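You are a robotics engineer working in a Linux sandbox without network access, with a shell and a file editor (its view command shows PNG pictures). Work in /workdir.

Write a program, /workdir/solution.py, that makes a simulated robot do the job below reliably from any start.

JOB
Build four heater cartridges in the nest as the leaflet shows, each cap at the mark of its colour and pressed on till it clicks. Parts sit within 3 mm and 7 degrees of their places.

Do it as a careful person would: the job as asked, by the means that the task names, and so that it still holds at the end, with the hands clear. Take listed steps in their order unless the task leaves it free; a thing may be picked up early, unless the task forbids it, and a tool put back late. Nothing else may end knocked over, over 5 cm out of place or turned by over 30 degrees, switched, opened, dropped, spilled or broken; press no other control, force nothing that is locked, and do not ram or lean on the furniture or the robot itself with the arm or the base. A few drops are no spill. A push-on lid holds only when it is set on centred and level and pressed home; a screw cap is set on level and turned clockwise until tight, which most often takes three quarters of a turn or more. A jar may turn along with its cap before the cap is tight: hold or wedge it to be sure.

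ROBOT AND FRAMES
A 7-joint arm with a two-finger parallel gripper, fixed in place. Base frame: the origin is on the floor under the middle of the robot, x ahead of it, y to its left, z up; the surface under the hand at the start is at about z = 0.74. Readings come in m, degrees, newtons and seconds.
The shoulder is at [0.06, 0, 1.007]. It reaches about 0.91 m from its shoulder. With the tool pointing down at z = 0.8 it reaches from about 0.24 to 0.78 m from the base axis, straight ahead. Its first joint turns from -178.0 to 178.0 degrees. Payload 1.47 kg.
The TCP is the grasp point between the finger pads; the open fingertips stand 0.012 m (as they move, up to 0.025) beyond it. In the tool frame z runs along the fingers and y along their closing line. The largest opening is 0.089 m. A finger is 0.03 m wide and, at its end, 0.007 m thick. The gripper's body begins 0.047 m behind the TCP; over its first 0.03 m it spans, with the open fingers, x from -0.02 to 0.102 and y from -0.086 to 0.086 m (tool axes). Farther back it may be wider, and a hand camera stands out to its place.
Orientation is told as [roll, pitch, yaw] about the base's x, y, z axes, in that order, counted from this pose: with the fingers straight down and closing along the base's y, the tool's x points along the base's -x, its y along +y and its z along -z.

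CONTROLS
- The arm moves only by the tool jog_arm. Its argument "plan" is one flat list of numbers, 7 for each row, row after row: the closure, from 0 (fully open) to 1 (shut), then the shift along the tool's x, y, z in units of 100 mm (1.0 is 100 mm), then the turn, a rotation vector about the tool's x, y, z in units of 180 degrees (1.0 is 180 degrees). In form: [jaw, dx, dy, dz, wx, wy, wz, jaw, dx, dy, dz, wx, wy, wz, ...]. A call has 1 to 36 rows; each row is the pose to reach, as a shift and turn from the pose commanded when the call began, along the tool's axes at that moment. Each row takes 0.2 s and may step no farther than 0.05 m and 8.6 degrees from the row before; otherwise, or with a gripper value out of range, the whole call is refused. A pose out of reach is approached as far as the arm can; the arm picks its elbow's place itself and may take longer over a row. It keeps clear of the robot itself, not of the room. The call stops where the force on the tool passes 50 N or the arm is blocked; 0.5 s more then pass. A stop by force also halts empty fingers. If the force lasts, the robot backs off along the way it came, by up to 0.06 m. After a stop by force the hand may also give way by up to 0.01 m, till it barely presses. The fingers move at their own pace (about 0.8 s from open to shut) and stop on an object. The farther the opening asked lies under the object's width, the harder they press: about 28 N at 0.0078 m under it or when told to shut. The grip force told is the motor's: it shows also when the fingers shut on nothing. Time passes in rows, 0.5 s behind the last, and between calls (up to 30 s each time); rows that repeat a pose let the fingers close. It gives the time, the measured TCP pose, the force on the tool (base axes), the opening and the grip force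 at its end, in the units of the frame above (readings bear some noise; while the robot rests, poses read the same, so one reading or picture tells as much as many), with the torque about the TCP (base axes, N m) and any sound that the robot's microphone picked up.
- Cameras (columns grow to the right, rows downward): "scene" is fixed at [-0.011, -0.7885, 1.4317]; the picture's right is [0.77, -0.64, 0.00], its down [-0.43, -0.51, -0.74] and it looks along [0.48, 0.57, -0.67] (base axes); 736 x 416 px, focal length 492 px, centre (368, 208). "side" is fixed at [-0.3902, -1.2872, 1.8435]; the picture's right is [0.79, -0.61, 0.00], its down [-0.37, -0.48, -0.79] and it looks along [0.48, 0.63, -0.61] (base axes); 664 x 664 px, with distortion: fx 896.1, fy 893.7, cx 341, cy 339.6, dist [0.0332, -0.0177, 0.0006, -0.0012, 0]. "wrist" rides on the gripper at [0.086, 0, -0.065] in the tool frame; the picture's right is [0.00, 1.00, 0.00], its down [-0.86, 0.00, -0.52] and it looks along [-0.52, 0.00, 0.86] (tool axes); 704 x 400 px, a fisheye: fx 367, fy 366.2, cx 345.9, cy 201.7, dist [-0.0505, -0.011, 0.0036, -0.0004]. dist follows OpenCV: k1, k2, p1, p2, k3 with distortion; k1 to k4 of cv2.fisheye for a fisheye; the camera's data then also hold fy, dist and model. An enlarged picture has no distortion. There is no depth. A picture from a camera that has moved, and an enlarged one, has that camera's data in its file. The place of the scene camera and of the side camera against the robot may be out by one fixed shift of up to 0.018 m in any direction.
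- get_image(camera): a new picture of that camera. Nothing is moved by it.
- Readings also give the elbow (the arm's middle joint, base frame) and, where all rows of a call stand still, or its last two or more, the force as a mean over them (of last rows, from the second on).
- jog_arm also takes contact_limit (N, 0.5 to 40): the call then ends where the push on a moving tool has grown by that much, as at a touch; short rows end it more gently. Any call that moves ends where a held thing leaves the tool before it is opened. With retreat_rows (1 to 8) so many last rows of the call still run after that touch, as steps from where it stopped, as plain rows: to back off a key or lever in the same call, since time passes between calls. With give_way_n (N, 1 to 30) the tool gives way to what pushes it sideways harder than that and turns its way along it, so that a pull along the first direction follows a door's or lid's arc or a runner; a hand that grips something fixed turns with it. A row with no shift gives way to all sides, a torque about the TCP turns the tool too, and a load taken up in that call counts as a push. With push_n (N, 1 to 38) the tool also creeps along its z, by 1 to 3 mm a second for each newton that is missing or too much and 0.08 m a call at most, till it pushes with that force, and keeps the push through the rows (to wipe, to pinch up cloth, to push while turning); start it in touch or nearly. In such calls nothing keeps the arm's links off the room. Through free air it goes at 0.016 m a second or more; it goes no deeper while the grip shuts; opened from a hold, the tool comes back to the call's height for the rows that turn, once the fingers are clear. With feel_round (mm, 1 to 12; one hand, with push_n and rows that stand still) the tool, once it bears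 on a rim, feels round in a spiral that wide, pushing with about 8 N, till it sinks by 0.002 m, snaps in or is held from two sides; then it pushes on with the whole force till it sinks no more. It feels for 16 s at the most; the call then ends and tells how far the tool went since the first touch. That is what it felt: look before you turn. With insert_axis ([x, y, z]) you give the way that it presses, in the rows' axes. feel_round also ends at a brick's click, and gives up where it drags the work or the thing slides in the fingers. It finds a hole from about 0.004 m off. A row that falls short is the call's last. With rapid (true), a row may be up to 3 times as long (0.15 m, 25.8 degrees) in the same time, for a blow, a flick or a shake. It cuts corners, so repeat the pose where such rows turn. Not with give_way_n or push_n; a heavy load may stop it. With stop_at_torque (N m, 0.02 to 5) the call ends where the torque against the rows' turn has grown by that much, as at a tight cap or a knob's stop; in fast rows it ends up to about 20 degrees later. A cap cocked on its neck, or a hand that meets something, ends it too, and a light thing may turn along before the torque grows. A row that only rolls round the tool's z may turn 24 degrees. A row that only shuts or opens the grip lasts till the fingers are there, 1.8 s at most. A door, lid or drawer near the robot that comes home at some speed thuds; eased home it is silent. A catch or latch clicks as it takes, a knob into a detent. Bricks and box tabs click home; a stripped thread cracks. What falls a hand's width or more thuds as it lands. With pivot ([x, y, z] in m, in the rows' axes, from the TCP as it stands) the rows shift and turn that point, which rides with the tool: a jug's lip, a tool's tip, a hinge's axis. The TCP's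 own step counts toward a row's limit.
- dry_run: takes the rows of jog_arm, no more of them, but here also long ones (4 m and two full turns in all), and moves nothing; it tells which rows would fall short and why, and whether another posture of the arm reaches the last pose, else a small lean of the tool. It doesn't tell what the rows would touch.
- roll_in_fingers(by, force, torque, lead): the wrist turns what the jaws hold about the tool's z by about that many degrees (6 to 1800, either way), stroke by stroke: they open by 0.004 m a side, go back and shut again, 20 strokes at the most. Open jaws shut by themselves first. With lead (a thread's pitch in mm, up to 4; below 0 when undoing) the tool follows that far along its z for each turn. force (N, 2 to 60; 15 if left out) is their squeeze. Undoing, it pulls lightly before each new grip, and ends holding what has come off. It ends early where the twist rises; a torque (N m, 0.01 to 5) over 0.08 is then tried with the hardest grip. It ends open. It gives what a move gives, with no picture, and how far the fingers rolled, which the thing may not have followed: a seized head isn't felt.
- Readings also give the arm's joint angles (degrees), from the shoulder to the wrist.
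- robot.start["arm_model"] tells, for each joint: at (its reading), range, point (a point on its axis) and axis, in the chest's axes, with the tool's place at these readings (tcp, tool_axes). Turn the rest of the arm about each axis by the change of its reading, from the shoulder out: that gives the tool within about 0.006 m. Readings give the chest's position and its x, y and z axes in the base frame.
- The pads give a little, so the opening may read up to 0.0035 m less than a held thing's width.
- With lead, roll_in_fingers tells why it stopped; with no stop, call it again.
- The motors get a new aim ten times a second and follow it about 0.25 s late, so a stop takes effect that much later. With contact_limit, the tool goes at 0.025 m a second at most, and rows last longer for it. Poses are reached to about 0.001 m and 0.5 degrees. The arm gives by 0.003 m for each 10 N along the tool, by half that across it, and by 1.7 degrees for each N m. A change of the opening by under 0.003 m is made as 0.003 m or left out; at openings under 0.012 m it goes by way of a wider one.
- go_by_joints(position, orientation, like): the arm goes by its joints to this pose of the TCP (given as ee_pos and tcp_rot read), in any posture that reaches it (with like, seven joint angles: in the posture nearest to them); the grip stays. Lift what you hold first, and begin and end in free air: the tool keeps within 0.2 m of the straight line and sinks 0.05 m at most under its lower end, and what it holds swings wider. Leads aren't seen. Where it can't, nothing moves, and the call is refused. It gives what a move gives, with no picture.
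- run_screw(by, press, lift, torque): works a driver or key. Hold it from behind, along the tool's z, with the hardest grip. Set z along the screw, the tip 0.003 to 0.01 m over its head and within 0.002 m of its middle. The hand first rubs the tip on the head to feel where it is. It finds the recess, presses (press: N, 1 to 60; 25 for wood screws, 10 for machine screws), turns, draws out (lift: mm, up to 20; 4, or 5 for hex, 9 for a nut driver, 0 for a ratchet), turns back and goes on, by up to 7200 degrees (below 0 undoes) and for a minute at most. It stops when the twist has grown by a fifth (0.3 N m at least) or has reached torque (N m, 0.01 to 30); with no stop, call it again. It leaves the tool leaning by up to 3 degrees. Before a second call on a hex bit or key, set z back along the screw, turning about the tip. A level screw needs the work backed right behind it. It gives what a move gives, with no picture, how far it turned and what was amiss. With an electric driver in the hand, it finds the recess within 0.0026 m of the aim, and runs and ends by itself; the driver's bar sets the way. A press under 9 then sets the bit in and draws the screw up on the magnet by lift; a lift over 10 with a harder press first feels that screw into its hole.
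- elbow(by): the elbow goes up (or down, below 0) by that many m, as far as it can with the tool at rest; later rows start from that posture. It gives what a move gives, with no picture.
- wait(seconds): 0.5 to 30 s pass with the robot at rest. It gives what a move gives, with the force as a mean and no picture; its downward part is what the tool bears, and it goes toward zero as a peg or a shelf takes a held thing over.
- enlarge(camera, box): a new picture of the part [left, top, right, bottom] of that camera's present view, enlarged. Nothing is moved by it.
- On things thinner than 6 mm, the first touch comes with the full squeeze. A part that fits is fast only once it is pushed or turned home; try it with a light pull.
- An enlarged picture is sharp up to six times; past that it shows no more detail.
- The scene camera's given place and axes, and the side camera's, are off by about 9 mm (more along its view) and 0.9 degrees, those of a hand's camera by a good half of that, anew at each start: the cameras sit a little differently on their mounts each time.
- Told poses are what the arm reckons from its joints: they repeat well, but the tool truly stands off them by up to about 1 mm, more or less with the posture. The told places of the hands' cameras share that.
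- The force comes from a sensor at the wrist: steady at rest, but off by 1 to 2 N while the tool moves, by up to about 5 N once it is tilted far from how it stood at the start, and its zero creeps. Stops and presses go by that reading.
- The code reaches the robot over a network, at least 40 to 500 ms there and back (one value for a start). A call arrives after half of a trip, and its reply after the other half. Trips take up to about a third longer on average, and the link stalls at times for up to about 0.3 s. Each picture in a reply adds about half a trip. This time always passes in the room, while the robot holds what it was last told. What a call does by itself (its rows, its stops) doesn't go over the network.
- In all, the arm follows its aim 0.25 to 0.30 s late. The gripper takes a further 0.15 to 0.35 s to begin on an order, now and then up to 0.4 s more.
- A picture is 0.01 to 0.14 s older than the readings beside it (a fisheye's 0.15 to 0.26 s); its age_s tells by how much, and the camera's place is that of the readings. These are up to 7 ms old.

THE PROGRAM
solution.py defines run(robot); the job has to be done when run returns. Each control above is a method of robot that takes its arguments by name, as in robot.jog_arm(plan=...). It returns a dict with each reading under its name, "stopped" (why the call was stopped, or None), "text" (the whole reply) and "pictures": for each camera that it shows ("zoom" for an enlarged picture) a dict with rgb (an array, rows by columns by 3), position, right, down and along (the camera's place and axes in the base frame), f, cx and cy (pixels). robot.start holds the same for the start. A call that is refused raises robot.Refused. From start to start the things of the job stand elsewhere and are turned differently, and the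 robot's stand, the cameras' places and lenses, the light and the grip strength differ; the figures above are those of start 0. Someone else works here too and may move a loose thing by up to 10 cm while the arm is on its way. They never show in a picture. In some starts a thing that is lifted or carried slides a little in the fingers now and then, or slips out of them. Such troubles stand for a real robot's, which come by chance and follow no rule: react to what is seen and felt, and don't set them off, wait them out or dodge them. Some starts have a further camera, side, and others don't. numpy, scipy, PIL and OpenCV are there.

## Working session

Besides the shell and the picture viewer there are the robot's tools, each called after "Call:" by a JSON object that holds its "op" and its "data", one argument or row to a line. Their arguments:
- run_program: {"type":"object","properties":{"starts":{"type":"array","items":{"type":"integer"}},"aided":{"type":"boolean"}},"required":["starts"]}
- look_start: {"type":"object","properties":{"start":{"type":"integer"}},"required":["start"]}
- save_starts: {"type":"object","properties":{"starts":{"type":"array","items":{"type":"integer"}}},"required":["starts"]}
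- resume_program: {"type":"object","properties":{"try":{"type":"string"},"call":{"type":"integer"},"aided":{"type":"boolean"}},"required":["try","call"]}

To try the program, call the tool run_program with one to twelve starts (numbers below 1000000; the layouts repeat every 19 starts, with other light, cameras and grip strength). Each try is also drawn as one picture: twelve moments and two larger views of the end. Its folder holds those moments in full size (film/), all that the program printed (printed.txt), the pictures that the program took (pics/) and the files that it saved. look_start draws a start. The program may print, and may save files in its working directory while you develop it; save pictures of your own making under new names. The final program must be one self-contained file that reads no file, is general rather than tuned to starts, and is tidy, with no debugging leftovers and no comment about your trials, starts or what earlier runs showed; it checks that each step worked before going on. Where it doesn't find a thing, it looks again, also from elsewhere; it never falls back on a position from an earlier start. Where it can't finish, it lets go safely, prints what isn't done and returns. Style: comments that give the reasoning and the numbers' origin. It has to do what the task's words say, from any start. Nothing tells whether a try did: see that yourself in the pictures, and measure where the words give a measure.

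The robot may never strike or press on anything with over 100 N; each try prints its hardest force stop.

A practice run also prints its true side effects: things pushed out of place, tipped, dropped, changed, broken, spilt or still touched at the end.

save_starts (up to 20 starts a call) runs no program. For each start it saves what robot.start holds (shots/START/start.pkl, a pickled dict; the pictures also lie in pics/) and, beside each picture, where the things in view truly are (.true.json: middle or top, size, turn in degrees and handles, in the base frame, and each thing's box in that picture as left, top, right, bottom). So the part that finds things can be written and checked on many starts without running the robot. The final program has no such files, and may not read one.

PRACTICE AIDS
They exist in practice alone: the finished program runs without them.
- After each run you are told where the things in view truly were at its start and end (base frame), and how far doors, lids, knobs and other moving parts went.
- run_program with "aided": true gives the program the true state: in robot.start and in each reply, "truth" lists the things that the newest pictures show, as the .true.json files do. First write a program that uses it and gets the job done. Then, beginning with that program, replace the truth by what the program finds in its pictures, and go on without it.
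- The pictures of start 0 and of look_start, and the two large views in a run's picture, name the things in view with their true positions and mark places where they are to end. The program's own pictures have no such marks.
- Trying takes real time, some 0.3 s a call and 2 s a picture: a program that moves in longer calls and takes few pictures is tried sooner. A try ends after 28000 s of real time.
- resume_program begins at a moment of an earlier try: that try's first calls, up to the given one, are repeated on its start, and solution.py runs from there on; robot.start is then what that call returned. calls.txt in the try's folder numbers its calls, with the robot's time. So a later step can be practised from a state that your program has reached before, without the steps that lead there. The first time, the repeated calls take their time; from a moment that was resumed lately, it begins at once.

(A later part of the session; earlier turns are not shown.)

```bash
cd /workdir && cat dev/p3_view.py dev/p4_nest.py
```

```text
# ---------------------------------------------------------------------------
# Pictures, and the fit of a part's outline to their edges
# ---------------------------------------------------------------------------
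# The wrist camera's told mount in the tool frame (columns: right, down, along).
CAMERA_AT = np.array([0.0863, 0.0, -0.0649])
CAMERA_AXES = np.array([[0, 1, 0], [-0.8557, 0, -0.5176], [-0.5176, 0, 0.8557]]).T


class View:
    """A wrist picture, with the camera's place corrected by the calibration."""

    def __init__(self, picture, mount_error, gap):
        self.picture, self.rgb, self.gap = picture, picture.get("rgb"), gap
        told = np.array([picture["right"], picture["down"], picture["along"]]).T
        self.tool_R = Rotation.from_matrix(told @ CAMERA_AXES.T).as_matrix()
        self.tool_p = np.array(picture["position"]) - self.tool_R @ CAMERA_AT
        self.edge_maps = {}
        self.in_the_way = []        # parts that are known to hide what lies behind them
        self.correct(mount_error)

    def correct(self, mount_error):
        self.eye = self.tool_p + self.tool_R @ (CAMERA_AT + mount_error[:3])
        self.axes = self.tool_R @ Rotation.from_rotvec(mount_error[3:]).as_matrix() @ CAMERA_AXES

    def project(self, points):
        """Columns and rows of points, with pixel centres at whole numbers."""
        pic = self.picture
        x, y, z = np.moveaxis((points - self.eye) @ self.axes, -1, 0)
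        if pic.get("model") == "fisheye":
            r = np.hypot(x, y) + 1e-12
            t = np.arctan2(r, z)
            scale = t * np.polyval([*pic["dist"][::-1], 1], np.minimum(t, 1.3) ** 2) / r
        else:
            scale = 1 / np.maximum(z, 1e-3)
        return np.stack([pic["cx"] - 0.5 + pic["f"] * scale * x,
                         pic["cy"] - 0.5 + pic.get("fy", pic["f"]) * scale * y], -1)

    def pixels_per_m(self, point):
        across = unit_vector(np.cross(point - self.eye, self.axes[:, 1])) * MM
        return np.linalg.norm(self.project(point + across) - self.project(point)) / MM

    def sample(self, points, image=None):
        """The picture's values where the points (rows by columns by 3) show."""
        uv = self.project(points).astype(np.float32)
        return cv2.remap(self.rgb if image is None else image, uv[..., 0], uv[..., 1], cv2.INTER_LINEAR)

    def shows(self, points):
        """Whether points lie in the picture and are not behind a finger."""
        uv = self.project(points)
        rows, columns = self.rgb.shape[:2]
        seen = np.all((uv > 2) & (uv < [columns - 3, rows - 3]), axis=-1)
        # The fisheye's image circle ends about 60 degrees off its axis.
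        seen &= unit_vector(points - self.eye) @ self.axes[:, 2] > np.cos(np.radians(57))
        start = (self.eye - self.tool_p) @ self.tool_R
        ray = (points - self.eye) @ self.tool_R + 1e-12
        for low, high in finger_boxes(self.gap):
            a, b = (low - start) / ray, (high - start) / ray
            enter, leave = np.minimum(a, b).max(-1), np.maximum(a, b).min(-1)
            seen &= ~((enter < leave) & (enter < 1) & (leave > 0))
        return seen

    def edges(self, blur):
        """Edge directions as (cos, sin) of the doubled angle, spread over blur pixels.

        Thinned edges count alike whatever their contrast, so that light and
        shadow don't matter; clutter of mixed directions sums to nothing.
        """
        if "thin" not in self.edge_maps:
            # The square root lifts what lies in the hand's shadow.
            image = cv2.GaussianBlur(np.sqrt(self.rgb.astype(np.float32) + 4), (0, 0), 1.0)
            gx, gy = (cv2.Sobel(image, cv2.CV_32F, *order) for order in ((1, 0), (0, 1)))
            xx, yy, xy = (gx * gx).sum(2), (gy * gy).sum(2), (gx * gy).sum(2)
            direction = np.dstack([xx - yy, 2 * xy])
            strength = np.sqrt(np.linalg.norm(direction, axis=2))
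            normal = 0.5 * np.arctan2(2 * xy, xx - yy)
            rows, columns = np.indices(strength.shape, np.float32)
            ridge = np.ones(strength.shape, bool)
            for side in (-1, 1):
                ridge &= strength >= cv2.remap(strength, columns + side * np.cos(normal),
                                               rows + side * np.sin(normal), cv2.INTER_LINEAR)
            grain = np.median(strength) + 0.02
            weight = ridge * np.clip((strength / grain - 2) / 4, 0, 1)
            self.edge_maps["thin"] = (unit_vector(direction) * weight[..., None]).astype(np.float32)
        step = max(0, round(2 * np.log2(blur)))
        if step not in self.edge_maps:
            sigma = 2 ** (step / 2)
            self.edge_maps[step] = cv2.GaussianBlur(self.edge_maps["thin"], (0, 0), sigma) * (2.5 * sigma)
        return self.edge_maps[step]

    def busy(self):
        """How much edge there is round each pixel that does not run in one direction."""
        if "busy" not in self.edge_maps:
            self.edges(1)
            thin = self.edge_maps["thin"]
            self.edge_maps["busy"] = (cv2.GaussianBlur(np.linalg.norm(thin, axis=2), (0, 0), 8)
                                      - np.linalg.norm(cv2.GaussianBlur(thin, (0, 0), 8), axis=2))
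        return self.edge_maps["busy"]


class Outline:
    """The edges that a shape shows in one view when it is near a given pose."""

    def __init__(self, shape, view, p, axis, spacing):
        self.view = view
        frame = self.frames(p[None], axis[None])[0]
        eye = frame @ (view.eye - p) / MM + [0, 0, shape.mark]
        points, tangents = [], []
        for place, radius in shape.rings:
            a = np.linspace(0, 2 * np.pi, max(12, int(2 * np.pi * radius * MM / spacing)), endpoint=False)
            points.append(np.c_[radius * np.cos(a), radius * np.sin(a), 0 * a + place])
            tangents.append(np.c_[-np.sin(a), np.cos(a), 0 * a])
        for low, high, radius in shape.barrels:
            if eye[0] > 1.5 * radius:
                cos = radius / eye[0]
                length = (high - low) * MM * eye[0] / np.linalg.norm(eye - [0, 0, high])
                s = np.linspace(low, high, int(length / spacing) + 3)[1:-1]
                for sin in (np.sqrt(1 - cos ** 2), -np.sqrt(1 - cos ** 2)):
                    points.append(np.c_[0 * s + radius * cos, 0 * s + radius * sin, s])
                    tangents.append(np.tile(UP, (len(s), 1)))
        points, tangents = np.vstack(points), np.vstack(tangents)
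        open_to_view = ~self.hidden(shape, points, eye)
        jaws = frame @ view.tool_R[:, 1]
        squash = np.eye(3) - (1 - shape.squash) * np.outer(jaws, jaws)
        local = (points[open_to_view] - [0, 0, shape.mark]) * MM @ squash
        world = p + local @ frame
        seen = view.shows(world)
        for other in view.in_the_way:
            axes = self.frames(other.pose.p[None], other.pose.axis[None])[0]
            seen &= ~self.hidden(other.shape, *((spot - other.pose.p) @ axes.T / MM + [0, 0, other.shape.mark]
                                                for spot in (world, view.eye)))
        self.share = seen.mean() if seen.size else 0
        self.local = local[seen]
        along = view.project(world[seen] + 0.1 * MM * tangents[open_to_view][seen] @ squash @ frame) \
            - view.project(world[seen])
        doubled = 2 * np.arctan2(along[:, 1], along[:, 0]) + np.pi
        self.normals = np.c_[np.cos(doubled), np.sin(doubled)].astype(np.float32)
        self.scale = view.pixels_per_m(p)

    @staticmethod
    def hidden(shape, points, eye):
        """Whether a shape's barrels stand between these points and the eye, all in mm in its frame."""
        ray = eye - points
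        ray[:, 2] += 1e-9
        nearest = -(points[:, :2] * ray[:, :2]).sum(1) / ((ray[:, :2] ** 2).sum(1) + 1e-9)
        hidden = np.zeros(len(points), bool)
        for low, high, radius in shape.barrels:
            # Shrunk a little, so that a barrel doesn't hide the edges on its own skin.
            ends = (np.array([[low + 0.5], [high - 0.5]]) - points[:, 2]) / ray[:, 2]
            first, last = np.maximum(ends.min(0), 0), ends.max(0)
            t = np.array([np.clip(nearest, first, np.maximum(first, last)), first, last])
            off_axis = np.linalg.norm(points[:, :2] + t[..., None] * ray[:, :2], axis=2)
            hidden |= (first < last) & (off_axis[0] < radius - 0.2) & (off_axis.max(0) >= shape.hollow)
        return hidden

    def frames(self, p, axis):
        """Rows: toward the eye, sideways, along the axis."""
        side = unit_vector(np.cross(axis, self.view.eye - p + 1e-9))
        return np.stack(np.broadcast_arrays(np.cross(side, axis), side, axis), 1)

    def match(self, p, axis, blur):
        """For each pose, the share of the outline that lies on an edge running its way."""
        if self.share < 0.25:
            return np.zeros(len(p))
        points = p[:, None] + self.local @ self.frames(p, axis)
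        found = self.view.sample(points, self.view.edges(blur * self.scale))
        return np.clip((found * self.normals).sum(2), -0.3, 1).mean(1)


@dataclass
class Pose:
    """Where a part's mark is, which way its top points, and how well that fits."""
    p: np.ndarray
    axis: np.ndarray
    fit: float = 0.0

    def end_for_end(self, shape):
        return Pose(self.p - 2 * shape.to_middle * self.axis, -self.axis, self.fit)


def refine(shape, views, pose, shifts, tips=(), reach=1.5 * MM):
    """The best pose near this one, free to shift along and to tip toward the given directions.

    A random search that narrows from reach down to the picture's sharpness.
    """
    random = np.random.default_rng(0)
    p, axis = pose.p, pose.axis
    lever = max(shape.below / 2, shape.radius)
    moves = np.array([np.r_[d, 0, 0, 0] for d in shifts] + [np.r_[0, 0, 0, d] / lever for d in tips])
    spread = np.eye(len(moves)) * reach ** 2
    finest = max(0.12 * MM, 0.7 / views[0].pixels_per_m(p))
    for blur in np.geomspace(max(reach / 2, finest), finest, 2 + int(np.log2(max(reach / finest / 3, 1)))):
        outlines = [Outline(shape, view, p, axis, max(2 * blur, 0.8 * MM)) for view in views]
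        for _ in range(4):
            draws = random.multivariate_normal(np.zeros(len(moves)), spread, 60 * len(moves))
            draws[0] = 0
            steps = draws @ moves
            ps, axes = p + steps[:, :3], unit_vector(axis + steps[:, 3:])
            scores = np.mean([outline.match(ps, axes, blur) for outline in outlines], axis=0)
            best = np.argsort(-scores)[:len(draws) // 10]
            p, axis = ps[best[:4]].mean(0), unit_vector(axes[best[:4]].mean(0))
            spread = 0.3 * spread + 0.7 * (draws[best].T @ draws[best]) / len(best) \
                + np.eye(len(moves)) * (blur / 8) ** 2
    fits = [outline.match(p[None], axis[None], 0.2 * MM)[0] for outline in outlines]
    return Pose(p, axis, float(np.mean(fits)))


def search(shape, views, guesses, shifts, reach, step=1.0 * MM, keep=3):
    """The few best poses on a grid of shifts round each guess, for refine to start from."""
    ticks = np.arange(-int(reach / step), int(reach / step) + 1) * step
    grid = np.stack(np.meshgrid(*[ticks] * len(shifts)), -1).reshape(-1, len(shifts))
    grid = grid[np.linalg.norm(grid, axis=1) <= reach * 1.01] @ np.array(shifts)
    found = []
    for guess in guesses:
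        outlines = [Outline(shape, view, guess.p, guess.axis, max(1.2 * step, 2 * MM)) for view in views]
        scores = np.mean([outline.match(guess.p + grid, guess.axis[None], 0.6 * step) for outline in outlines], 0)
        for _ in range(keep):
            i = np.argmax(scores)
            found.append(Pose(guess.p + grid[i], guess.axis, scores[i]))
            scores[np.linalg.norm(grid - grid[i], axis=1) < 2.5 * step] = -1
    return sorted(found, key=lambda pose: -pose.fit)[:keep]


def across(axis):
    """Two directions square to the axis, the first of them level."""
    level = unit_vector(np.cross(axis, UP)) if abs(axis[2]) < 0.999 else X
    return level, np.cross(axis, level)


def best_fit(shape, views, starts, shifts=(X, Y, UP), tipping=True, reach=1.5 * MM):
    return max((refine(shape, views, start, shifts, across(start.axis) if tipping else (), reach)
                for start in starts), key=lambda pose: pose.fit)


def any_pose(shape, views, middle):
    """The best pose with the shape's middle near this point, whichever way it points. Each view
    is searched alone, as that needs no height; the other then tells how far along the sight it is."""
    axes = [heading(a, rise) for rise in range(-90, 91, 15)
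            for a in np.arange(0, 360, 14 / (np.cos(np.radians(rise)) + 0.01))]
    guesses = [Pose(middle + shape.to_middle * axis, axis) for axis in axes]
    step = max(shape.radius / 5, 2 * MM)
    starts = [start for view in views for rough in search(shape, [view], guesses, (X, Y), 11 * step, step, keep=8)
              for start in search(shape, views, [rough], [unit_vector(view.eye - rough.p)], 50 * MM, 2 * MM, keep=1)]
    return best_fit(shape, views, sorted(starts, key=lambda pose: -pose.fit)[:10], reach=4 * MM)


# ---------------------------------------------------------------------------
# The nest's colour marks, and the calibration of the camera on them
# ---------------------------------------------------------------------------
class Nest:
    """The nest, from the middle of its row of bores: back leads away from the robot, along to the right."""

    def __init__(self, middle, back, colours):
        self.middle, self.back, self.along = middle, back, np.cross(back, UP)
        self.bench = middle[2] - NEST_HEIGHT
        self.bores = {colour: middle + (i - 1.5) * PITCH * self.along for i, colour in enumerate(colours)}
        self.marks = {colour: bore - BORE_BEHIND_MARK * back + MARK_RISE * UP
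                      for colour, bore in self.bores.items()}

    def point(self, along, back, height):
        return at_height(self.middle + along * self.along + back * self.back, self.bench + height)


def level_grid(centre, along, half_sizes, cell):
    """Points on a level rectangle: columns run along the given direction, rows to its left."""
    u, v = (np.arange(-half, half, cell) for half in half_sizes)
    return centre + u[None, :, None] * along + v[:, None, None] * np.cross(UP, along)


def hue_distance(hue, colour):
    return np.abs((hue.astype(int) - HUES[colour] + 90) % 180 - 90)


def colour_patches(view, grid, colour):
    """The middles of patches that have this colour and a mark's size."""
    cell = np.linalg.norm(grid[0, 1] - grid[0, 0])
    image = view.sample(grid)
    hue, saturation, _ = cv2.split(cv2.cvtColor(cv2.GaussianBlur(image, (0, 0), 1), cv2.COLOR_RGB2HSV))
    found = []
    # Exposure decides how saturated a mark looks, so several levels are tried.
    for level in (140, 110, 80, 55):
        mask = (hue_distance(hue, colour) < 20) & (saturation > level)
        count, labels, stats, _ = cv2.connectedComponentsWithStats(mask.astype(np.uint8))
        for i in np.flatnonzero(np.abs(stats[:, 4] * cell ** 2 / MARK_AREA - 1) < 0.35):
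            patch = labels == i
            sides = np.sqrt(12 * np.linalg.eigvalsh(np.cov(grid[patch][:, :2].T)))
            middle = grid[patch].mean(0)
            if (np.all(np.abs(sides - MARK_SIDES) < 4.5 * MM) and view.shows(grid[patch]).all()
                    and all(apart(middle, other) > 10 * MM for other in found)):
                found.append(middle)
    return found


def find_nest(view):
    """The nest, roughly, if the view shows the four marks in a row at the bores' pitch."""
    grid = level_grid(at_height(view.eye, BENCH + NEST_HEIGHT), X, (0.45, 0.45), 1 * MM)
    patches = [colour_patches(view, grid, colour) for colour in HUES]
    for four in itertools.product(*patches):
        marks, middle = dict(zip(HUES, four)), np.mean(four, axis=0)
        back = unit_vector(np.cross(UP, np.linalg.svd(four - middle)[2][0]))
        back *= np.sign(back @ middle)
        colours = sorted(marks, key=lambda colour: marks[colour] @ np.cross(back, UP))
        nest = Nest(middle + BORE_BEHIND_MARK * back, back, colours)
        if all(apart(marks[colour], nest.marks[colour]) < 7 * MM for colour in marks):
            return nest
    return None


def mark_pixel(view, guess, along, colour):
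    """Where a mark's middle is in the picture, to a fraction of a pixel."""
    near = colour_patches(view, level_grid(guess, along, (50 * MM, 40 * MM), 0.5 * MM), colour)
    if not near:
        return None
    grid = level_grid(near[0], along, MARK_SIDES[::-1] / 2 + 4 * MM, 0.25 * MM)
    image = view.sample(grid).astype(float)
    chroma = image - image.mean(2, keepdims=True)
    inside = np.median(chroma[32:-32, 32:-32], axis=(0, 1))
    around = np.median(np.r_[chroma[0], chroma[-1], chroma[:, 0], chroma[:, -1]], axis=0)
    share = (chroma - around) @ (inside - around) / np.sum((inside - around) ** 2)
    weight = np.clip(2 * share - 0.5, 0, 1)[..., None]
    return view.project((grid * weight).sum((0, 1)) / weight.sum())


def calibrate(views, nest):
    """The camera's mount error and the nest's place that agree best with the marks in all views."""
    mount_error = np.zeros(6)
    for _ in range(3):
        seen = [(view, colour, mark_pixel(view, place, nest.along, colour))
                for view in views for colour, place in nest.marks.items()]
        seen = [sighting for sighting in seen if sighting[2] is not None]
        if len(seen) < 24:
            raise Trouble("the nest's marks show in too few pictures to calibrate the camera")

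        def misses(x):
            for view in views:
                view.correct(x[:6])
            marks = Nest(x[6:9], heading(np.degrees(x[9])), list(nest.marks)).marks
            return np.concatenate([view.project(marks[colour]) - pixel for view, colour, pixel in seen])

        start = np.r_[mount_error, nest.middle, np.radians(azimuth(nest.back))]
        x = least_squares(misses, start, loss="soft_l1", f_scale=0.4, x_scale=MM).x
        scatter = np.median(np.abs(misses(x)))
        mount_error, nest = x[:6], Nest(x[6:9], heading(np.degrees(x[9])), list(nest.marks))
    if scatter > 1.0:
        raise Trouble(f"the camera's calibration leaves {scatter:.1f} pixels of scatter")
    return mount_error, nest
```

```bash
cd /workdir && cat dev/p5_bench.py
```

```text
# ---------------------------------------------------------------------------
# The bench as seen from above: what stands how high, and where the parts lie
# ---------------------------------------------------------------------------
CELL = 2 * MM


def disc(radius):
    size = 2 * round(radius / CELL) + 1
    return cv2.getStructuringElement(cv2.MORPH_ELLIPSE, (size, size))


def tidy(mask, operation, radius):
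    return cv2.morphologyEx(mask.astype(np.uint8), operation, disc(radius)) > 0


def log_colours(view):
    return np.log(cv2.GaussianBlur(view.rgb, (0, 0), 1).astype(np.float32) + 8)


def surface_kinds(view, mat_colour):
    """For each pixel: bench mat, blue tray, dark grey, pale. Colours count against
    the mat's, which takes out the light's strength and cast."""
    red, green, blue = np.moveaxis(log_colours(view) - mat_colour, -1, 0)
    tray = (blue - green > 0.25) | ((blue > 0.42) & (red - blue < 0.12))
    mat = (np.abs(red - green + 0.06) < 0.22) & (np.abs(blue - green) < 0.12) & (green < 0.4) & (green > -0.8)
    grey = ~mat & (green < 0.05) & (red - blue < 0.45)
    pale = (red > 0.55) & (red - blue > 0.12) & (red - blue < 0.8)
    return np.dstack([tidy(mat, cv2.MORPH_OPEN, 2 * CELL), tray, grey, pale]).astype(np.float32)


def shows_from_above(view, points):
    return view.shows(points) & (unit_vector(view.eye - points)[..., 2] > 0.6)


class Survey:
    """A map of the bench round the nest, made from a few wide pictures."""

    def __init__(self, views, nest):
        self.views, self.nest = views, nest
        self.grid = level_grid(nest.point(0.04, 0.03, 0), nest.along, (0.62, 0.4), CELL)
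        along, back = ((self.grid - nest.middle) @ direction for direction in (nest.along, nest.back))
        near = level_grid(nest.point(0, 0, 0), nest.along, (0.15, 0.15), 5 * MM)
        mat_colour = np.median(np.vstack([view.sample(near, log_colours(view))[view.shows(near)]
                                          for view in views]), axis=0)
        self.layers = [np.dstack([surface_kinds(view, mat_colour), view.busy()]) for view in views]
        self.levels = {}
        mat, blue, grey, pale, _ = self.level(0)
        # What stands up hides the mat behind it in some views, so a few sights of it are enough.
        self.mat = mat > 0.12
        self.trays = np.zeros(mat.shape, np.uint8)
        for outline in cv2.findContours(tidy(blue > 0.55, cv2.MORPH_OPEN, 3 * MM).astype(np.uint8),
                                        cv2.RETR_EXTERNAL, cv2.CHAIN_APPROX_SIMPLE)[0]:
            if cv2.contourArea(cv2.convexHull(outline)) * CELL ** 2 > 0.015:
                cv2.fillConvexPoly(self.trays, cv2.convexHull(outline), 1)
        self.trays = self.trays > 0
        # Anything wider than a part: the floor before the bench, a dark bar as high as
        # the nest, and behind them the cardboard boxes and the pale leaflet.
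        others = tidy(~self.mat & ~self.trays, cv2.MORPH_OPEN, 12 * MM)
        self.floor = others & (back < -0.1)
        self.tall = tidy(others & (back > 0.07) & (grey < 0.5), cv2.MORPH_OPEN, 12 * MM)
        self.tall = ndimage.binary_fill_holes(tidy(self.tall, cv2.MORPH_CLOSE, 20 * MM))
        # The leaflet leans back: 0.26 m up within 0.08 m.
        leaflet = cv2.dilate(np.minimum(0.02 + 3.3 * CELL * np.cumsum(self.tall, 0), 0.27), np.ones((1, 21)))
        in_nest = (np.abs(along) < NEST_HALF_LENGTH) & (back > NEST_FRONT) & (back < NEST_BACK)
        bar = tidy(others & (grey > 0.5), cv2.MORPH_OPEN, 12 * MM)
        bar = cv2.dilate(bar.astype(np.uint8), np.ones((9, 9))) & ~self.mat & ~self.trays & ~self.floor
        mostly_pale = ndimage.uniform_filter(self.tall * (pale - 0.6), 41) > 0
        tabs = (np.abs(along) < NEST_HALF_LENGTH + 22 * MM) & (np.abs(back + 6 * MM) < 14 * MM)
        self.heights = np.full(mat.shape, nest.bench, np.float32)
        for place, height in ((tabs, NEST_TABS), (self.trays, TRAY_RIM),
                              (tidy(self.trays, cv2.MORPH_ERODE, 20 * MM), TRAY_FLOOR),
                              (in_nest | (bar > 0), NEST_HEIGHT), (self.tall, BOX_HEIGHT),
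                              (self.tall & mostly_pale, leaflet)):
            self.heights[place] = (nest.bench + height * place)[place]

    def level(self, height):
        """The share of the views that show each kind of surface at this height, and how busy it is."""
        step = round(height / (6 * MM))
        if step not in self.levels:
            grid = (self.grid + step * 6 * MM * UP)[::2, ::2]
            total, count = 0, 1e-3
            for view, layers in zip(self.views, self.layers):
                shown = shows_from_above(view, grid)[..., None]
                total, count = total + shown * view.sample(grid, layers), count + shown
            rows, columns = np.indices(self.grid.shape[:2], np.float32) / 2
            self.levels[step] = np.moveaxis(cv2.remap((total / count).astype(np.float32), columns, rows,
                                                      cv2.INTER_LINEAR, borderMode=cv2.BORDER_REPLICATE), -1, 0)
        return self.levels[step]

    def cells(self, points):
        """Rows and columns of the map under these points."""
        offset = (points - self.grid[0, 0]) / CELL
        return tuple(np.clip(np.rint(offset @ direction).astype(int), 0, size - 1)
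                     for direction, size in zip((self.nest.back, self.nest.along), self.heights.shape))

    def room_over(self, floor, height):
        """Where a thing could be at this height over ground that is about as high as the floor."""
        lowest, highest = (extreme(self.heights, 13) - self.nest.bench
                           for extreme in (ndimage.minimum_filter, ndimage.maximum_filter))
        return ~self.tall & ~self.floor & (lowest < floor + height) & (highest > floor - TRAY_RIM)

    def newcomers(self, earlier_views):
        """Places where something has turned up since the bench was seen from about the same poses."""
        found, near = [], np.ones((3, 3))
        for floor in (0, NEST_HEIGHT):
            grid, total, count = self.grid + (floor + 10 * MM) * UP, 0, 1e-3
            for view, earlier, layers in zip(self.views, earlier_views, self.layers):
                shown = shows_from_above(view, grid) & earlier.shows(grid)
                now, then = (each.sample(grid, log_colours(each)) for each in (view, earlier))
                then += np.median((now - then)[shown], axis=0)
                # Grain changes a colour by a few percent. Bare ground is where a part has gone.
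                changed = np.maximum(now - cv2.dilate(then, near), cv2.erode(then, near) - now).max(2) > 0.15
                mat, blue, _, _, busy = np.moveaxis(view.sample(grid, layers), -1, 0)
                total, count = total + (shown & changed & ((mat + blue < 0.5) | (busy > 0.03))), count + shown
            share = ndimage.gaussian_filter(total / count, 5 * MM / CELL) * self.room_over(floor, 10 * MM)
            peaks = (share == ndimage.maximum_filter(share, 21)) & (share > 0.25) & (count > 2)
            found += zip(share[peaks], grid[peaks])
        return [spot for _, spot in sorted(found, key=lambda pair: -pair[0])]

    def spots(self, floor, height, upright):
        """Places over such a floor where edges of many directions meet in all views, as at a small part."""
        mat, blue, grey, _, busy = self.level(floor + height)
        room = self.room_over(floor, height)
        if not upright:
            # A lying part takes many more trials, so only what differs from its ground is tried.
            ground = mat + grey * (self.heights > self.nest.bench + 0.02) + blue * self.trays * (busy < 0.06)
            room &= tidy(ground < 0.45, cv2.MORPH_DILATE, 4 * MM)
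        busy = busy * room
        return self.grid[(busy == ndimage.maximum_filter(busy, 13)) & (busy > 0.025)] + (floor + height) * UP

    def best_views(self, point):
        """The three nearest views that show all round the point."""
        around = point + 25 * MM * np.array([X, -X, Y, -Y])
        views = [view for view in self.views if view.shows(around).all()]
        return sorted(views, key=lambda view: np.linalg.norm(view.eye - point))[:3]

    def rests(self, shape, pose):
        """Whether a part in this pose would lie on something, neither in it nor in the air."""
        points, radii = shape.spine(pose.p, pose.axis)
        undersides = points[:, 2] - radii * np.linalg.norm(pose.axis[:2])
        lowest, highest = (extreme(self.heights, 7)[self.cells(points)]
                           for extreme in (ndimage.minimum_filter, ndimage.maximum_filter))
        return (undersides - lowest).min() > -6 * MM and (undersides - highest).min() < 6 * MM

    def settled(self, shape, pose):
        """The pose with its height, which two views give only to 2 mm or so, taken from level ground under it."""
        ground = self.heights[self.cells(shape.spine(pose.p, pose.axis)[0])]
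        drop = pose.p[2] - shape.over_lowest(90 - angle_between(pose.axis, UP)) - ground[0]
        return replace(pose, p=pose.p - drop * UP) if np.ptp(ground) < 1 * MM and abs(drop) < 4 * MM else pose

    def find(self, shape, rises, floors, taken, least_fit):
        """The poses of a shape at about these elevations that the views agree on best."""
        rough = []
        for rise, floor in itertools.product(rises, floors):
            upright = abs(rise) == 90
            axes = [np.sign(rise) * UP] if upright else [heading(a, rise) for a in range(0, 360, 15)]
            for spot in self.spots(floor, shape.over_lowest(rise), upright):
                views = self.best_views(spot)
                if len(views) > 1 and not any(part.covers(spot) for part in taken):
                    guesses = [Pose(spot, axis) for axis in axes]
                    starts = search(shape, views[:2], guesses, (X, Y), 16 * MM, 2.5 * MM, keep=2 - upright)
                    rough += [(start, views, upright) for start in starts]
        found, tried = [], []
        for start, views, upright in sorted(rough, key=lambda trial: -trial[0].fit):
            # At most three trials to a place, so that one thing doesn't use them all up.
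            if len(tried) < 20 + 4 * len(rises) and sum(apart(start.p, p) < 20 * MM for p in tried) < 3:
                tried.append(start.p)
                pose = best_fit(shape, views, [start], tipping=not upright, reach=3 * MM)
                if pose.fit > least_fit and self.rests(shape, pose):
                    found.append(Part(shape, pose, cap_colour(views[0], pose) if shape is CAP else ""))
        distinct = []
        for part in sorted(found, key=lambda part: -part.pose.fit):
            if not any(other.covers(part.middle) for other in distinct + taken):
                distinct.append(part)
        return distinct

    def ready_parts(self, shape, taken):
        """Parts that lie as they were laid out. True ones fit by 0.45 to 0.8 in these wide views."""
        return self.find(shape, (90, -90) if shape in (CAP, CONTACT) else [shape.rise], [TRAY_FLOOR / 2], taken, 0.42)

    def suspects(self, shape, taken):
        """What might be a part in any other pose: toppled, upside down, leaning or on the nest."""
        rises = (90, shape.toppled, *((-20, 35, 55) if shape is UNIT else (25, -90)))
        return self.find(shape, rises, (TRAY_FLOOR / 2, NEST_HEIGHT), taken, 0.2)


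@dataclass(eq=False)
class Part:
    shape: Shape
    pose: Pose
    colour: str = ""

    @property
    def middle(self):
        return self.pose.p - self.shape.to_middle * self.pose.axis

    @property
    def upright(self):
        return self.pose.axis[2] > 0.99

    def covers(self, point):
        points, radii = self.shape.spine(self.pose.p, self.pose.axis)
        return bool(np.any(apart(points, point) < radii + 6 * MM))


def looks_open(view, pose):
    """Whether a shell shows its open end, whose inside is less than half as bright as its rim."""
    circle = np.array([heading(a)[:2] for a in range(0, 360, 5)]) @ np.array(across(pose.axis))
    inside, rim = (np.median(view.sample(points).mean(2)[view.shows(points)])
                   for points in (pose.p + np.reshape(radii, (-1, 1, 1)) * MM * circle for radii in ((3, 7, 11), 14)))
    print(f"    open? {inside:.0f} {rim:.0f}") #DEV
    return inside < 0.75 * rim


def cap_colour(view, pose):
    """By the hue of the cap's body, halfway between its hole and its edge as the camera sees it."""
    side = unit_vector(np.cross(pose.axis, view.eye - pose.p))
    points = np.array([[pose.p - depth * MM * pose.axis + aside * MM * side
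                        for depth in (2, 4, 6) for aside in (-12, -11, -10, 10, 11, 12)]])
    colour = np.median(view.sample(points), axis=1, keepdims=True).astype(np.uint8)
    hue = cv2.cvtColor(colour, cv2.COLOR_RGB2HSV)[0, 0, 0]
    return min(HUES, key=lambda name: hue_distance(hue, name))
```

```bash
cd /workdir && cat dev/p6_plan.py
```

```text
# ---------------------------------------------------------------------------
# Choosing how to hold a part, and from where to take and to bring it
# ---------------------------------------------------------------------------
@lru_cache(maxsize=64)
def hand_points(gap):
    """Points on the fingers, and on the rest of the hand, in the tool frame.

    The fingers thicken from their 7 mm ends; knuckles, housing and camera follow the task's figures.
    """
    tip = fingertip(gap)
    fingers = [(x, side * (gap / 2 + share * (7 * MM + back / 4)), tip - back)
               for x in np.linspace(-FINGER_HALF_WIDTH, FINGER_HALF_WIDTH, 7) for side in (-1, 1)
               for share, back in ((0, 0), (1, 0), (1, 0.012), (1, 0.025), (1, 0.04))]
    knuckles = 0.05 + 0.4 * gap
    slabs = (((-0.017, 0.017), gap / 2 + 0.03, tip - 0.055), ((-0.02, 0.02), knuckles, -0.045),
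             ((0.02, 0.104), 0.045, -0.047), ((0.104, 0.104), 0.045, -0.085),
             ((-0.03, 0.03), 0.052, -0.085), ((-0.04, 0.04), 0.052, -0.11))
    body = [(x, y, z) for xs, half, z in slabs for x in np.linspace(*xs, 2 + int((xs[1] - xs[0]) / 0.02))
            for y in np.linspace(-half, half, 2 + int(half / 0.008))]
    wrist = [0.045 * heading(a) + z * UP for a in range(0, 360, 20) for z in (-0.14, -0.17, -0.2, -0.24, -0.28)]
    return np.array(fingers), np.array(body + wrist)


class Room:
    """The survey's heights with the parts drawn in, to tell how crowded a pose of the hand is."""
    # (clearance, cost of having less): the fingers are set to a millimetre, the body is only known roughly.
    FINGER_MARGINS = ((2 * MM, np.inf), (4 * MM, 1.0), (6 * MM, 0.3))
    BODY_MARGINS = ((6 * MM, np.inf), (12 * MM, 1.0), (20 * MM, 0.4))

    def __init__(self, survey, parts):
        self.survey = survey
        tops = np.zeros_like(survey.heights)
        discs = [(point[2] + radius * np.linalg.norm(part.pose.axis[:2]), radius, *survey.cells(point))
                 for part in parts for point, radius in zip(*part.shape.spine(part.pose.p, part.pose.axis))]
        for top, radius, row, column in sorted(discs):
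            cv2.circle(tops, (int(column), int(row)), round(radius / CELL), float(top), -1)
        self.heights = np.maximum(survey.heights, tops)
        self.ceiling = self.heights[~survey.tall].max()
        self.grown = {margin: cv2.dilate(self.heights, disc(margin))
                      for margin, _ in self.FINGER_MARGINS + self.BODY_MARGINS}

    def crowding(self, points, margins):
        """A cost for each set of points (sets by points by 3)."""
        cells, cost = self.survey.cells(points), np.zeros(len(points))
        for margin, price in margins:
            # Heights are known better than outlines, so a little over half the margin does from above.
            cost[(points[..., 2] - 0.6 * margin < self.grown[margin][cells]).any(1)] += price
        return cost

    def hand_crowding(self, p, R, gap):
        return sum(self.crowding(p[:, None] + points @ R.transpose(0, 2, 1), margins)
                   for points, margins in zip(hand_points(gap), (self.FINGER_MARGINS, self.BODY_MARGINS)))

    def free_spots(self, shoulder, count=4):
        """Flat, empty places within easy reach, the roomiest first."""
        survey = self.survey
        flat = cv2.morphologyEx(self.heights, cv2.MORPH_GRADIENT, np.ones((3, 3))) < 1 * MM
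        flat &= (survey.mat | survey.trays) & (self.heights < survey.nest.bench + 2 * TRAY_FLOOR)
        room = np.minimum(CELL * ndimage.distance_transform_edt(flat), 0.08)
        room -= np.maximum(0, np.abs(apart(survey.grid, shoulder) - 0.48) - 0.06) / 3
        spots = []
        for _ in range(count):
            cell = np.unravel_index(np.argmax(room), room.shape)
            spots.append(at_height(survey.grid[cell], self.heights[cell]))
            room[apart(survey.grid, spots[-1]) < 0.07] -= 0.03
        return spots


@dataclass
class Hold:
    """A part's mark and axis in the tool frame, and the openings that go with that."""
    p: np.ndarray
    axis: np.ndarray
    width: float
    opening: float
    cost: float = 0.0
    usual: bool = False     # whether the part can go into its place from it

    @property
    def tilt(self):
        return np.degrees(np.arctan2(self.axis[0], -self.axis[2]))

    def tool_poses(self, pose):
        """The tool's poses that have the part in this pose: all turns about its axis, fingers not upward."""
        frames = [np.column_stack([*across(axis), axis]) for axis in (pose.axis, self.axis)]
        R = frames[0] @ Rotation.from_euler("z", np.arange(0, 360, 10), degrees=True).as_matrix() @ frames[1].T
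        R = R[R[:, 2, 2] < 0.1]
        return pose.p - R @ self.p, R

    def tool_pose_near(self, pose, R):
        """The tool's pose that has the part in this pose, turned as little as can be from R."""
        now = R @ self.axis
        R = turn(np.cross(now, pose.axis) + 1e-12, angle_between(now, pose.axis)) @ R
        return pose.p - R @ self.p, R


def rim_holds(shape, tilt, askew=0, grip=0):
    """Holds across the axis, with the part's top tilted from the wrist toward the camera.

    Less deep, off the fingers' middle or less wide open costs more, but fits a tighter spot.
    """
    place, depth, width = np.array(shape.grips[grip]) * MM
    if tilt and width < 2 * shape.radius - MM:
        return []       # the pads' corners would close on a wider piece
    axis = -heading(-tilt, askew)[[1, 2, 0]]
    usual = not askew and not grip and (-35 < tilt < 95 if shape is UNIT else abs(tilt) < 25)
    holds = [Hold(np.array([aside, 0, fingertip(width) - share * depth]) + (shape.below - place) * axis, axis, width,
                  width + play + 0.3 * abs(askew) * MM,
                  2 * (1 - share) + 0.06 * abs(aside) / MM + 0.4 * (play < 10 * MM) + 0.05 * abs(askew), usual)
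             for share in (1, 0.75, 0.5) for aside in np.array([0, -4, 4, -8, 8]) * MM for play in (12 * MM, 6 * MM)]
    # The gripper's body begins 47 mm behind the TCP.
    points, radii = shape.spine(holds[0].p, axis)
    return holds if (points[:, 2] - radii * abs(axis[0])).min() > -36 * MM else []


def face_holds(side):
    """A unit pinched by the two faces of its 8.7 mm disc, clear above the square shank's 6.4 mm
    corners. It serves beside a wall and at full stretch, but only to lay the unit elsewhere."""
    return [Hold(np.array([aside, 0, fingertip(8.7 * MM) + 7.5 * MM]), side * Y, 8.7 * MM, 19 * MM,
                 0.8 + 0.06 * abs(aside) / MM) for aside in np.array([0, -6, 6]) * MM]


def way_out(R):
    """Upward in the plane of the pads, so that the fingers slide off a part without pushing it."""
    return unit_vector(UP - R[2, 1] * R[:, 1])


def seated_pose(shape, bore):
    return Pose(bore + shape.seat * MM * UP, UP)


def release_height(shape, hold, bore):
    """How low the mark can be brought: to its seat, or till the fingers are 1.5 mm over the shell's rim."""
    rim = bore[2] + (SHELL.seat * MM if shape in (WICK, UNIT) else 0)
    fingers = (hand_points(hold.width)[0] - hold.p) @ hold.axis
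    return max(bore[2] + shape.seat * MM, rim + 1.5 * MM - fingers.min())


@dataclass
class Reach:
    """A pose of the tool with a hold, and what it costs in strain and crowding."""
    cost: float
    hold: Hold = None
    p: np.ndarray = None
    R: np.ndarray = None


class Planner:
    """Finds the cheapest way to get a part from where it lies into its bore."""
    DETOUR = 3.0        # the cost of laying a part down and taking it anew

    def __init__(self, model, survey, parts):
        self.model, self.parts, self.room = model, parts, Room(survey, parts)

    def strain(self, p, R):
        """Of the worse of the pose and the one above it from which it is approached."""
        above = np.maximum(self.room.ceiling + 0.06 - p[:, 2], 0.04)[:, None] * UP
        _, strain, wrist = self.model.solve(np.r_[p, p + above], np.r_[R, R])
        # The wrist is about 60 mm in radius and must pass over things as high as the nest.
        strain[wrist[:, 2] < self.room.survey.nest.bench + 0.11] = np.inf
        return strain.reshape(2, -1).max(0)

    def cheapest(self, groups):
        """The best of each group of reaches, once the arm's strain is counted in."""
        groups = [[reach for reach in group if reach.cost < np.inf] for group in groups]
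        reaches = [reach for group in groups for reach in group]
        if reaches:
            strains = self.strain(np.array([r.p for r in reaches]), np.array([r.R for r in reaches]))
            for reach, strain in zip(reaches, strains):
                reach.cost += strain
        return [min(group, key=lambda reach: reach.cost, default=Reach(np.inf)) for group in groups]

    @staticmethod
    def priced(room, hold, p, R, costs):
        """These poses of the tool as reaches; crowding and a lean of the hand add to their costs."""
        costs = costs + room.hand_crowding(p, R, hold.opening) + 2.5 * (1 + R[:, 2, 2]) ** 2
        return [Reach(cost, hold, *tool) for cost, *tool in zip(costs, p, R)]

    def reaches(self, holds, pose):
        """For each turn of the tool about the part's axis, the hold of these that fits best."""
        table = [self.priced(self.room, hold, *hold.tool_poses(pose), hold.cost) for hold in holds]
        return [min(column, key=lambda reach: reach.cost) for column in zip(*table)]

    def insertions(self, shape, holds, bore):
        """For each hold, the best reach that brings the part into this bore."""
        room = Room(self.room.survey, [part for part in self.parts if apart(part.pose.p, bore) > 3 * MM])
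        lowest = [Pose(at_height(bore, release_height(shape, hold, bore)), UP) for hold in holds]
        return self.cheapest(self.priced(room, replace(hold, opening=hold.width + 10 * MM), *hold.tool_poses(pose), 0)
                             for hold, pose in zip(holds, lowest))

    def picks(self, families, pose):
        return [pick for pick in self.cheapest(self.reaches(holds, pose) for holds in families) if pick.cost < np.inf]

    def plan(self, part, bore):
        """How to take the part, and the reach that lays it down first if that is needed."""
        shape = part.shape
        if part.upright:
            plain, = self.cheapest([self.reaches(rim_holds(shape, 0), part.pose)])
            if plain.cost < self.DETOUR:
                return plain, None
        # No tilt is open that has the wrist lower than the part.
        rise = 90 - angle_between(part.pose.axis, UP)
        tilts = [tilt for tilt in range(-180, 180, 10) if abs(abs(tilt) - 90 + rise) < 80]
        picks = self.picks([rim_holds(shape, tilt, grip=grip) for tilt in tilts for grip in range(len(shape.grips))]
                           + ([face_holds(1), face_holds(-1)] if shape is UNIT else []), part.pose)
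        # Friction holds a part that is taken askew, well enough to lay it elsewhere.
        for askew in (12, 24):
            picks = picks or self.picks([rim_holds(shape, tilt, side * askew, len(shape.grips) - 1)
                                         for tilt in tilts for side in (-1, 1)], part.pose)
        if not picks:
            raise Trouble(f"there is no room or reach to take the {shape.name}")
        # Only a unit goes in from lying. The rest are stood up, which also shows a shell's open end.
        direct = [pick for pick in picks if pick.hold.usual and (shape is UNIT or rise > 45)]
        insertions = self.insertions(shape, [pick.hold for pick in direct], bore)
        options = [(pick.cost + insertion.cost, pick, None) for pick, insertion in zip(direct, insertions)]
        lies = None
        for pick in sorted(picks, key=lambda pick: pick.cost):
            if pick.cost + self.DETOUR + 1.5 < min((option[0] for option in options), default=np.inf):
                lies = lies or self.lies(shape)
                laying = self.laying(pick.hold, lies)
                options.append((pick.cost + laying.cost + self.DETOUR, pick, laying))
        cost, pick, laying = min(options, key=lambda option: option[0])
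        if cost == np.inf:
            raise Trouble(f"no hold on the {shape.name} leads to its place")
        return pick, laying

    def lies(self, shape):
        """Ways to let a part go on a free spot: the spot, the part's pose and the cost of going on from there."""
        lies, directions = [], range(0, 360, 30)
        for spot in self.room.free_spots(self.model.shoulder):
            def resting(direction, rise):
                return Pose(spot + shape.over_lowest(rise) * UP, heading(direction, rise))

            # Lying on its side a part is best taken with the fingers leaning 15 degrees toward its foot.
            lying = [resting(direction, shape.toppled) for direction in directions]
            holds = rim_holds(shape, 75 - shape.toppled, grip=len(shape.grips) - 1)[::4]
            onward = self.cheapest(self.reaches(holds, pose) for pose in lying)
            last_resort = 0 if shape is UNIT else 4 * self.DETOUR
            lies += [(spot, pose, reach.cost + last_resort) for pose, reach in zip(lying, onward)]
            if shape is not UNIT:
                onward, = self.cheapest([self.reaches(rim_holds(shape, 0)[::4], resting(0, 90))])
                lies.append((spot, resting(0, 90), onward.cost))
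                # Let go aslant, it settles on its foot as long as its middle is over that.
                toppling = np.degrees(np.arctan2(shape.radius, shape.to_middle))
                lies += [(spot, resting(direction, 90 - share * toppling), onward.cost + 6 * share ** 2)
                         for direction in directions for share in (0.5, 0.75)]
        return lies

    def laying(self, hold, lies):
        """The reach that lets a held part go in the best of these ways, from 2 mm up."""
        reaches = []
        for spot, pose, cost in lies:
            p, R = hold.tool_poses(pose)
            # Where the fingers' corners reach lower than the part, it has to drop a little.
            corners = p[:, 2] + (R[:, 2] @ hand_points(hold.opening)[0].T).min(1)
            drop = np.maximum(spot[2] + 2 * MM - corners, 0)
            reaches += self.priced(self.room, hold, p + (2 * MM + drop)[:, None] * UP, R,
                                   cost + np.where(drop < 18 * MM, 0.3 * drop / MM, np.inf))
        return self.cheapest([sorted(reaches, key=lambda reach: reach.cost)[:150]])[0]
```

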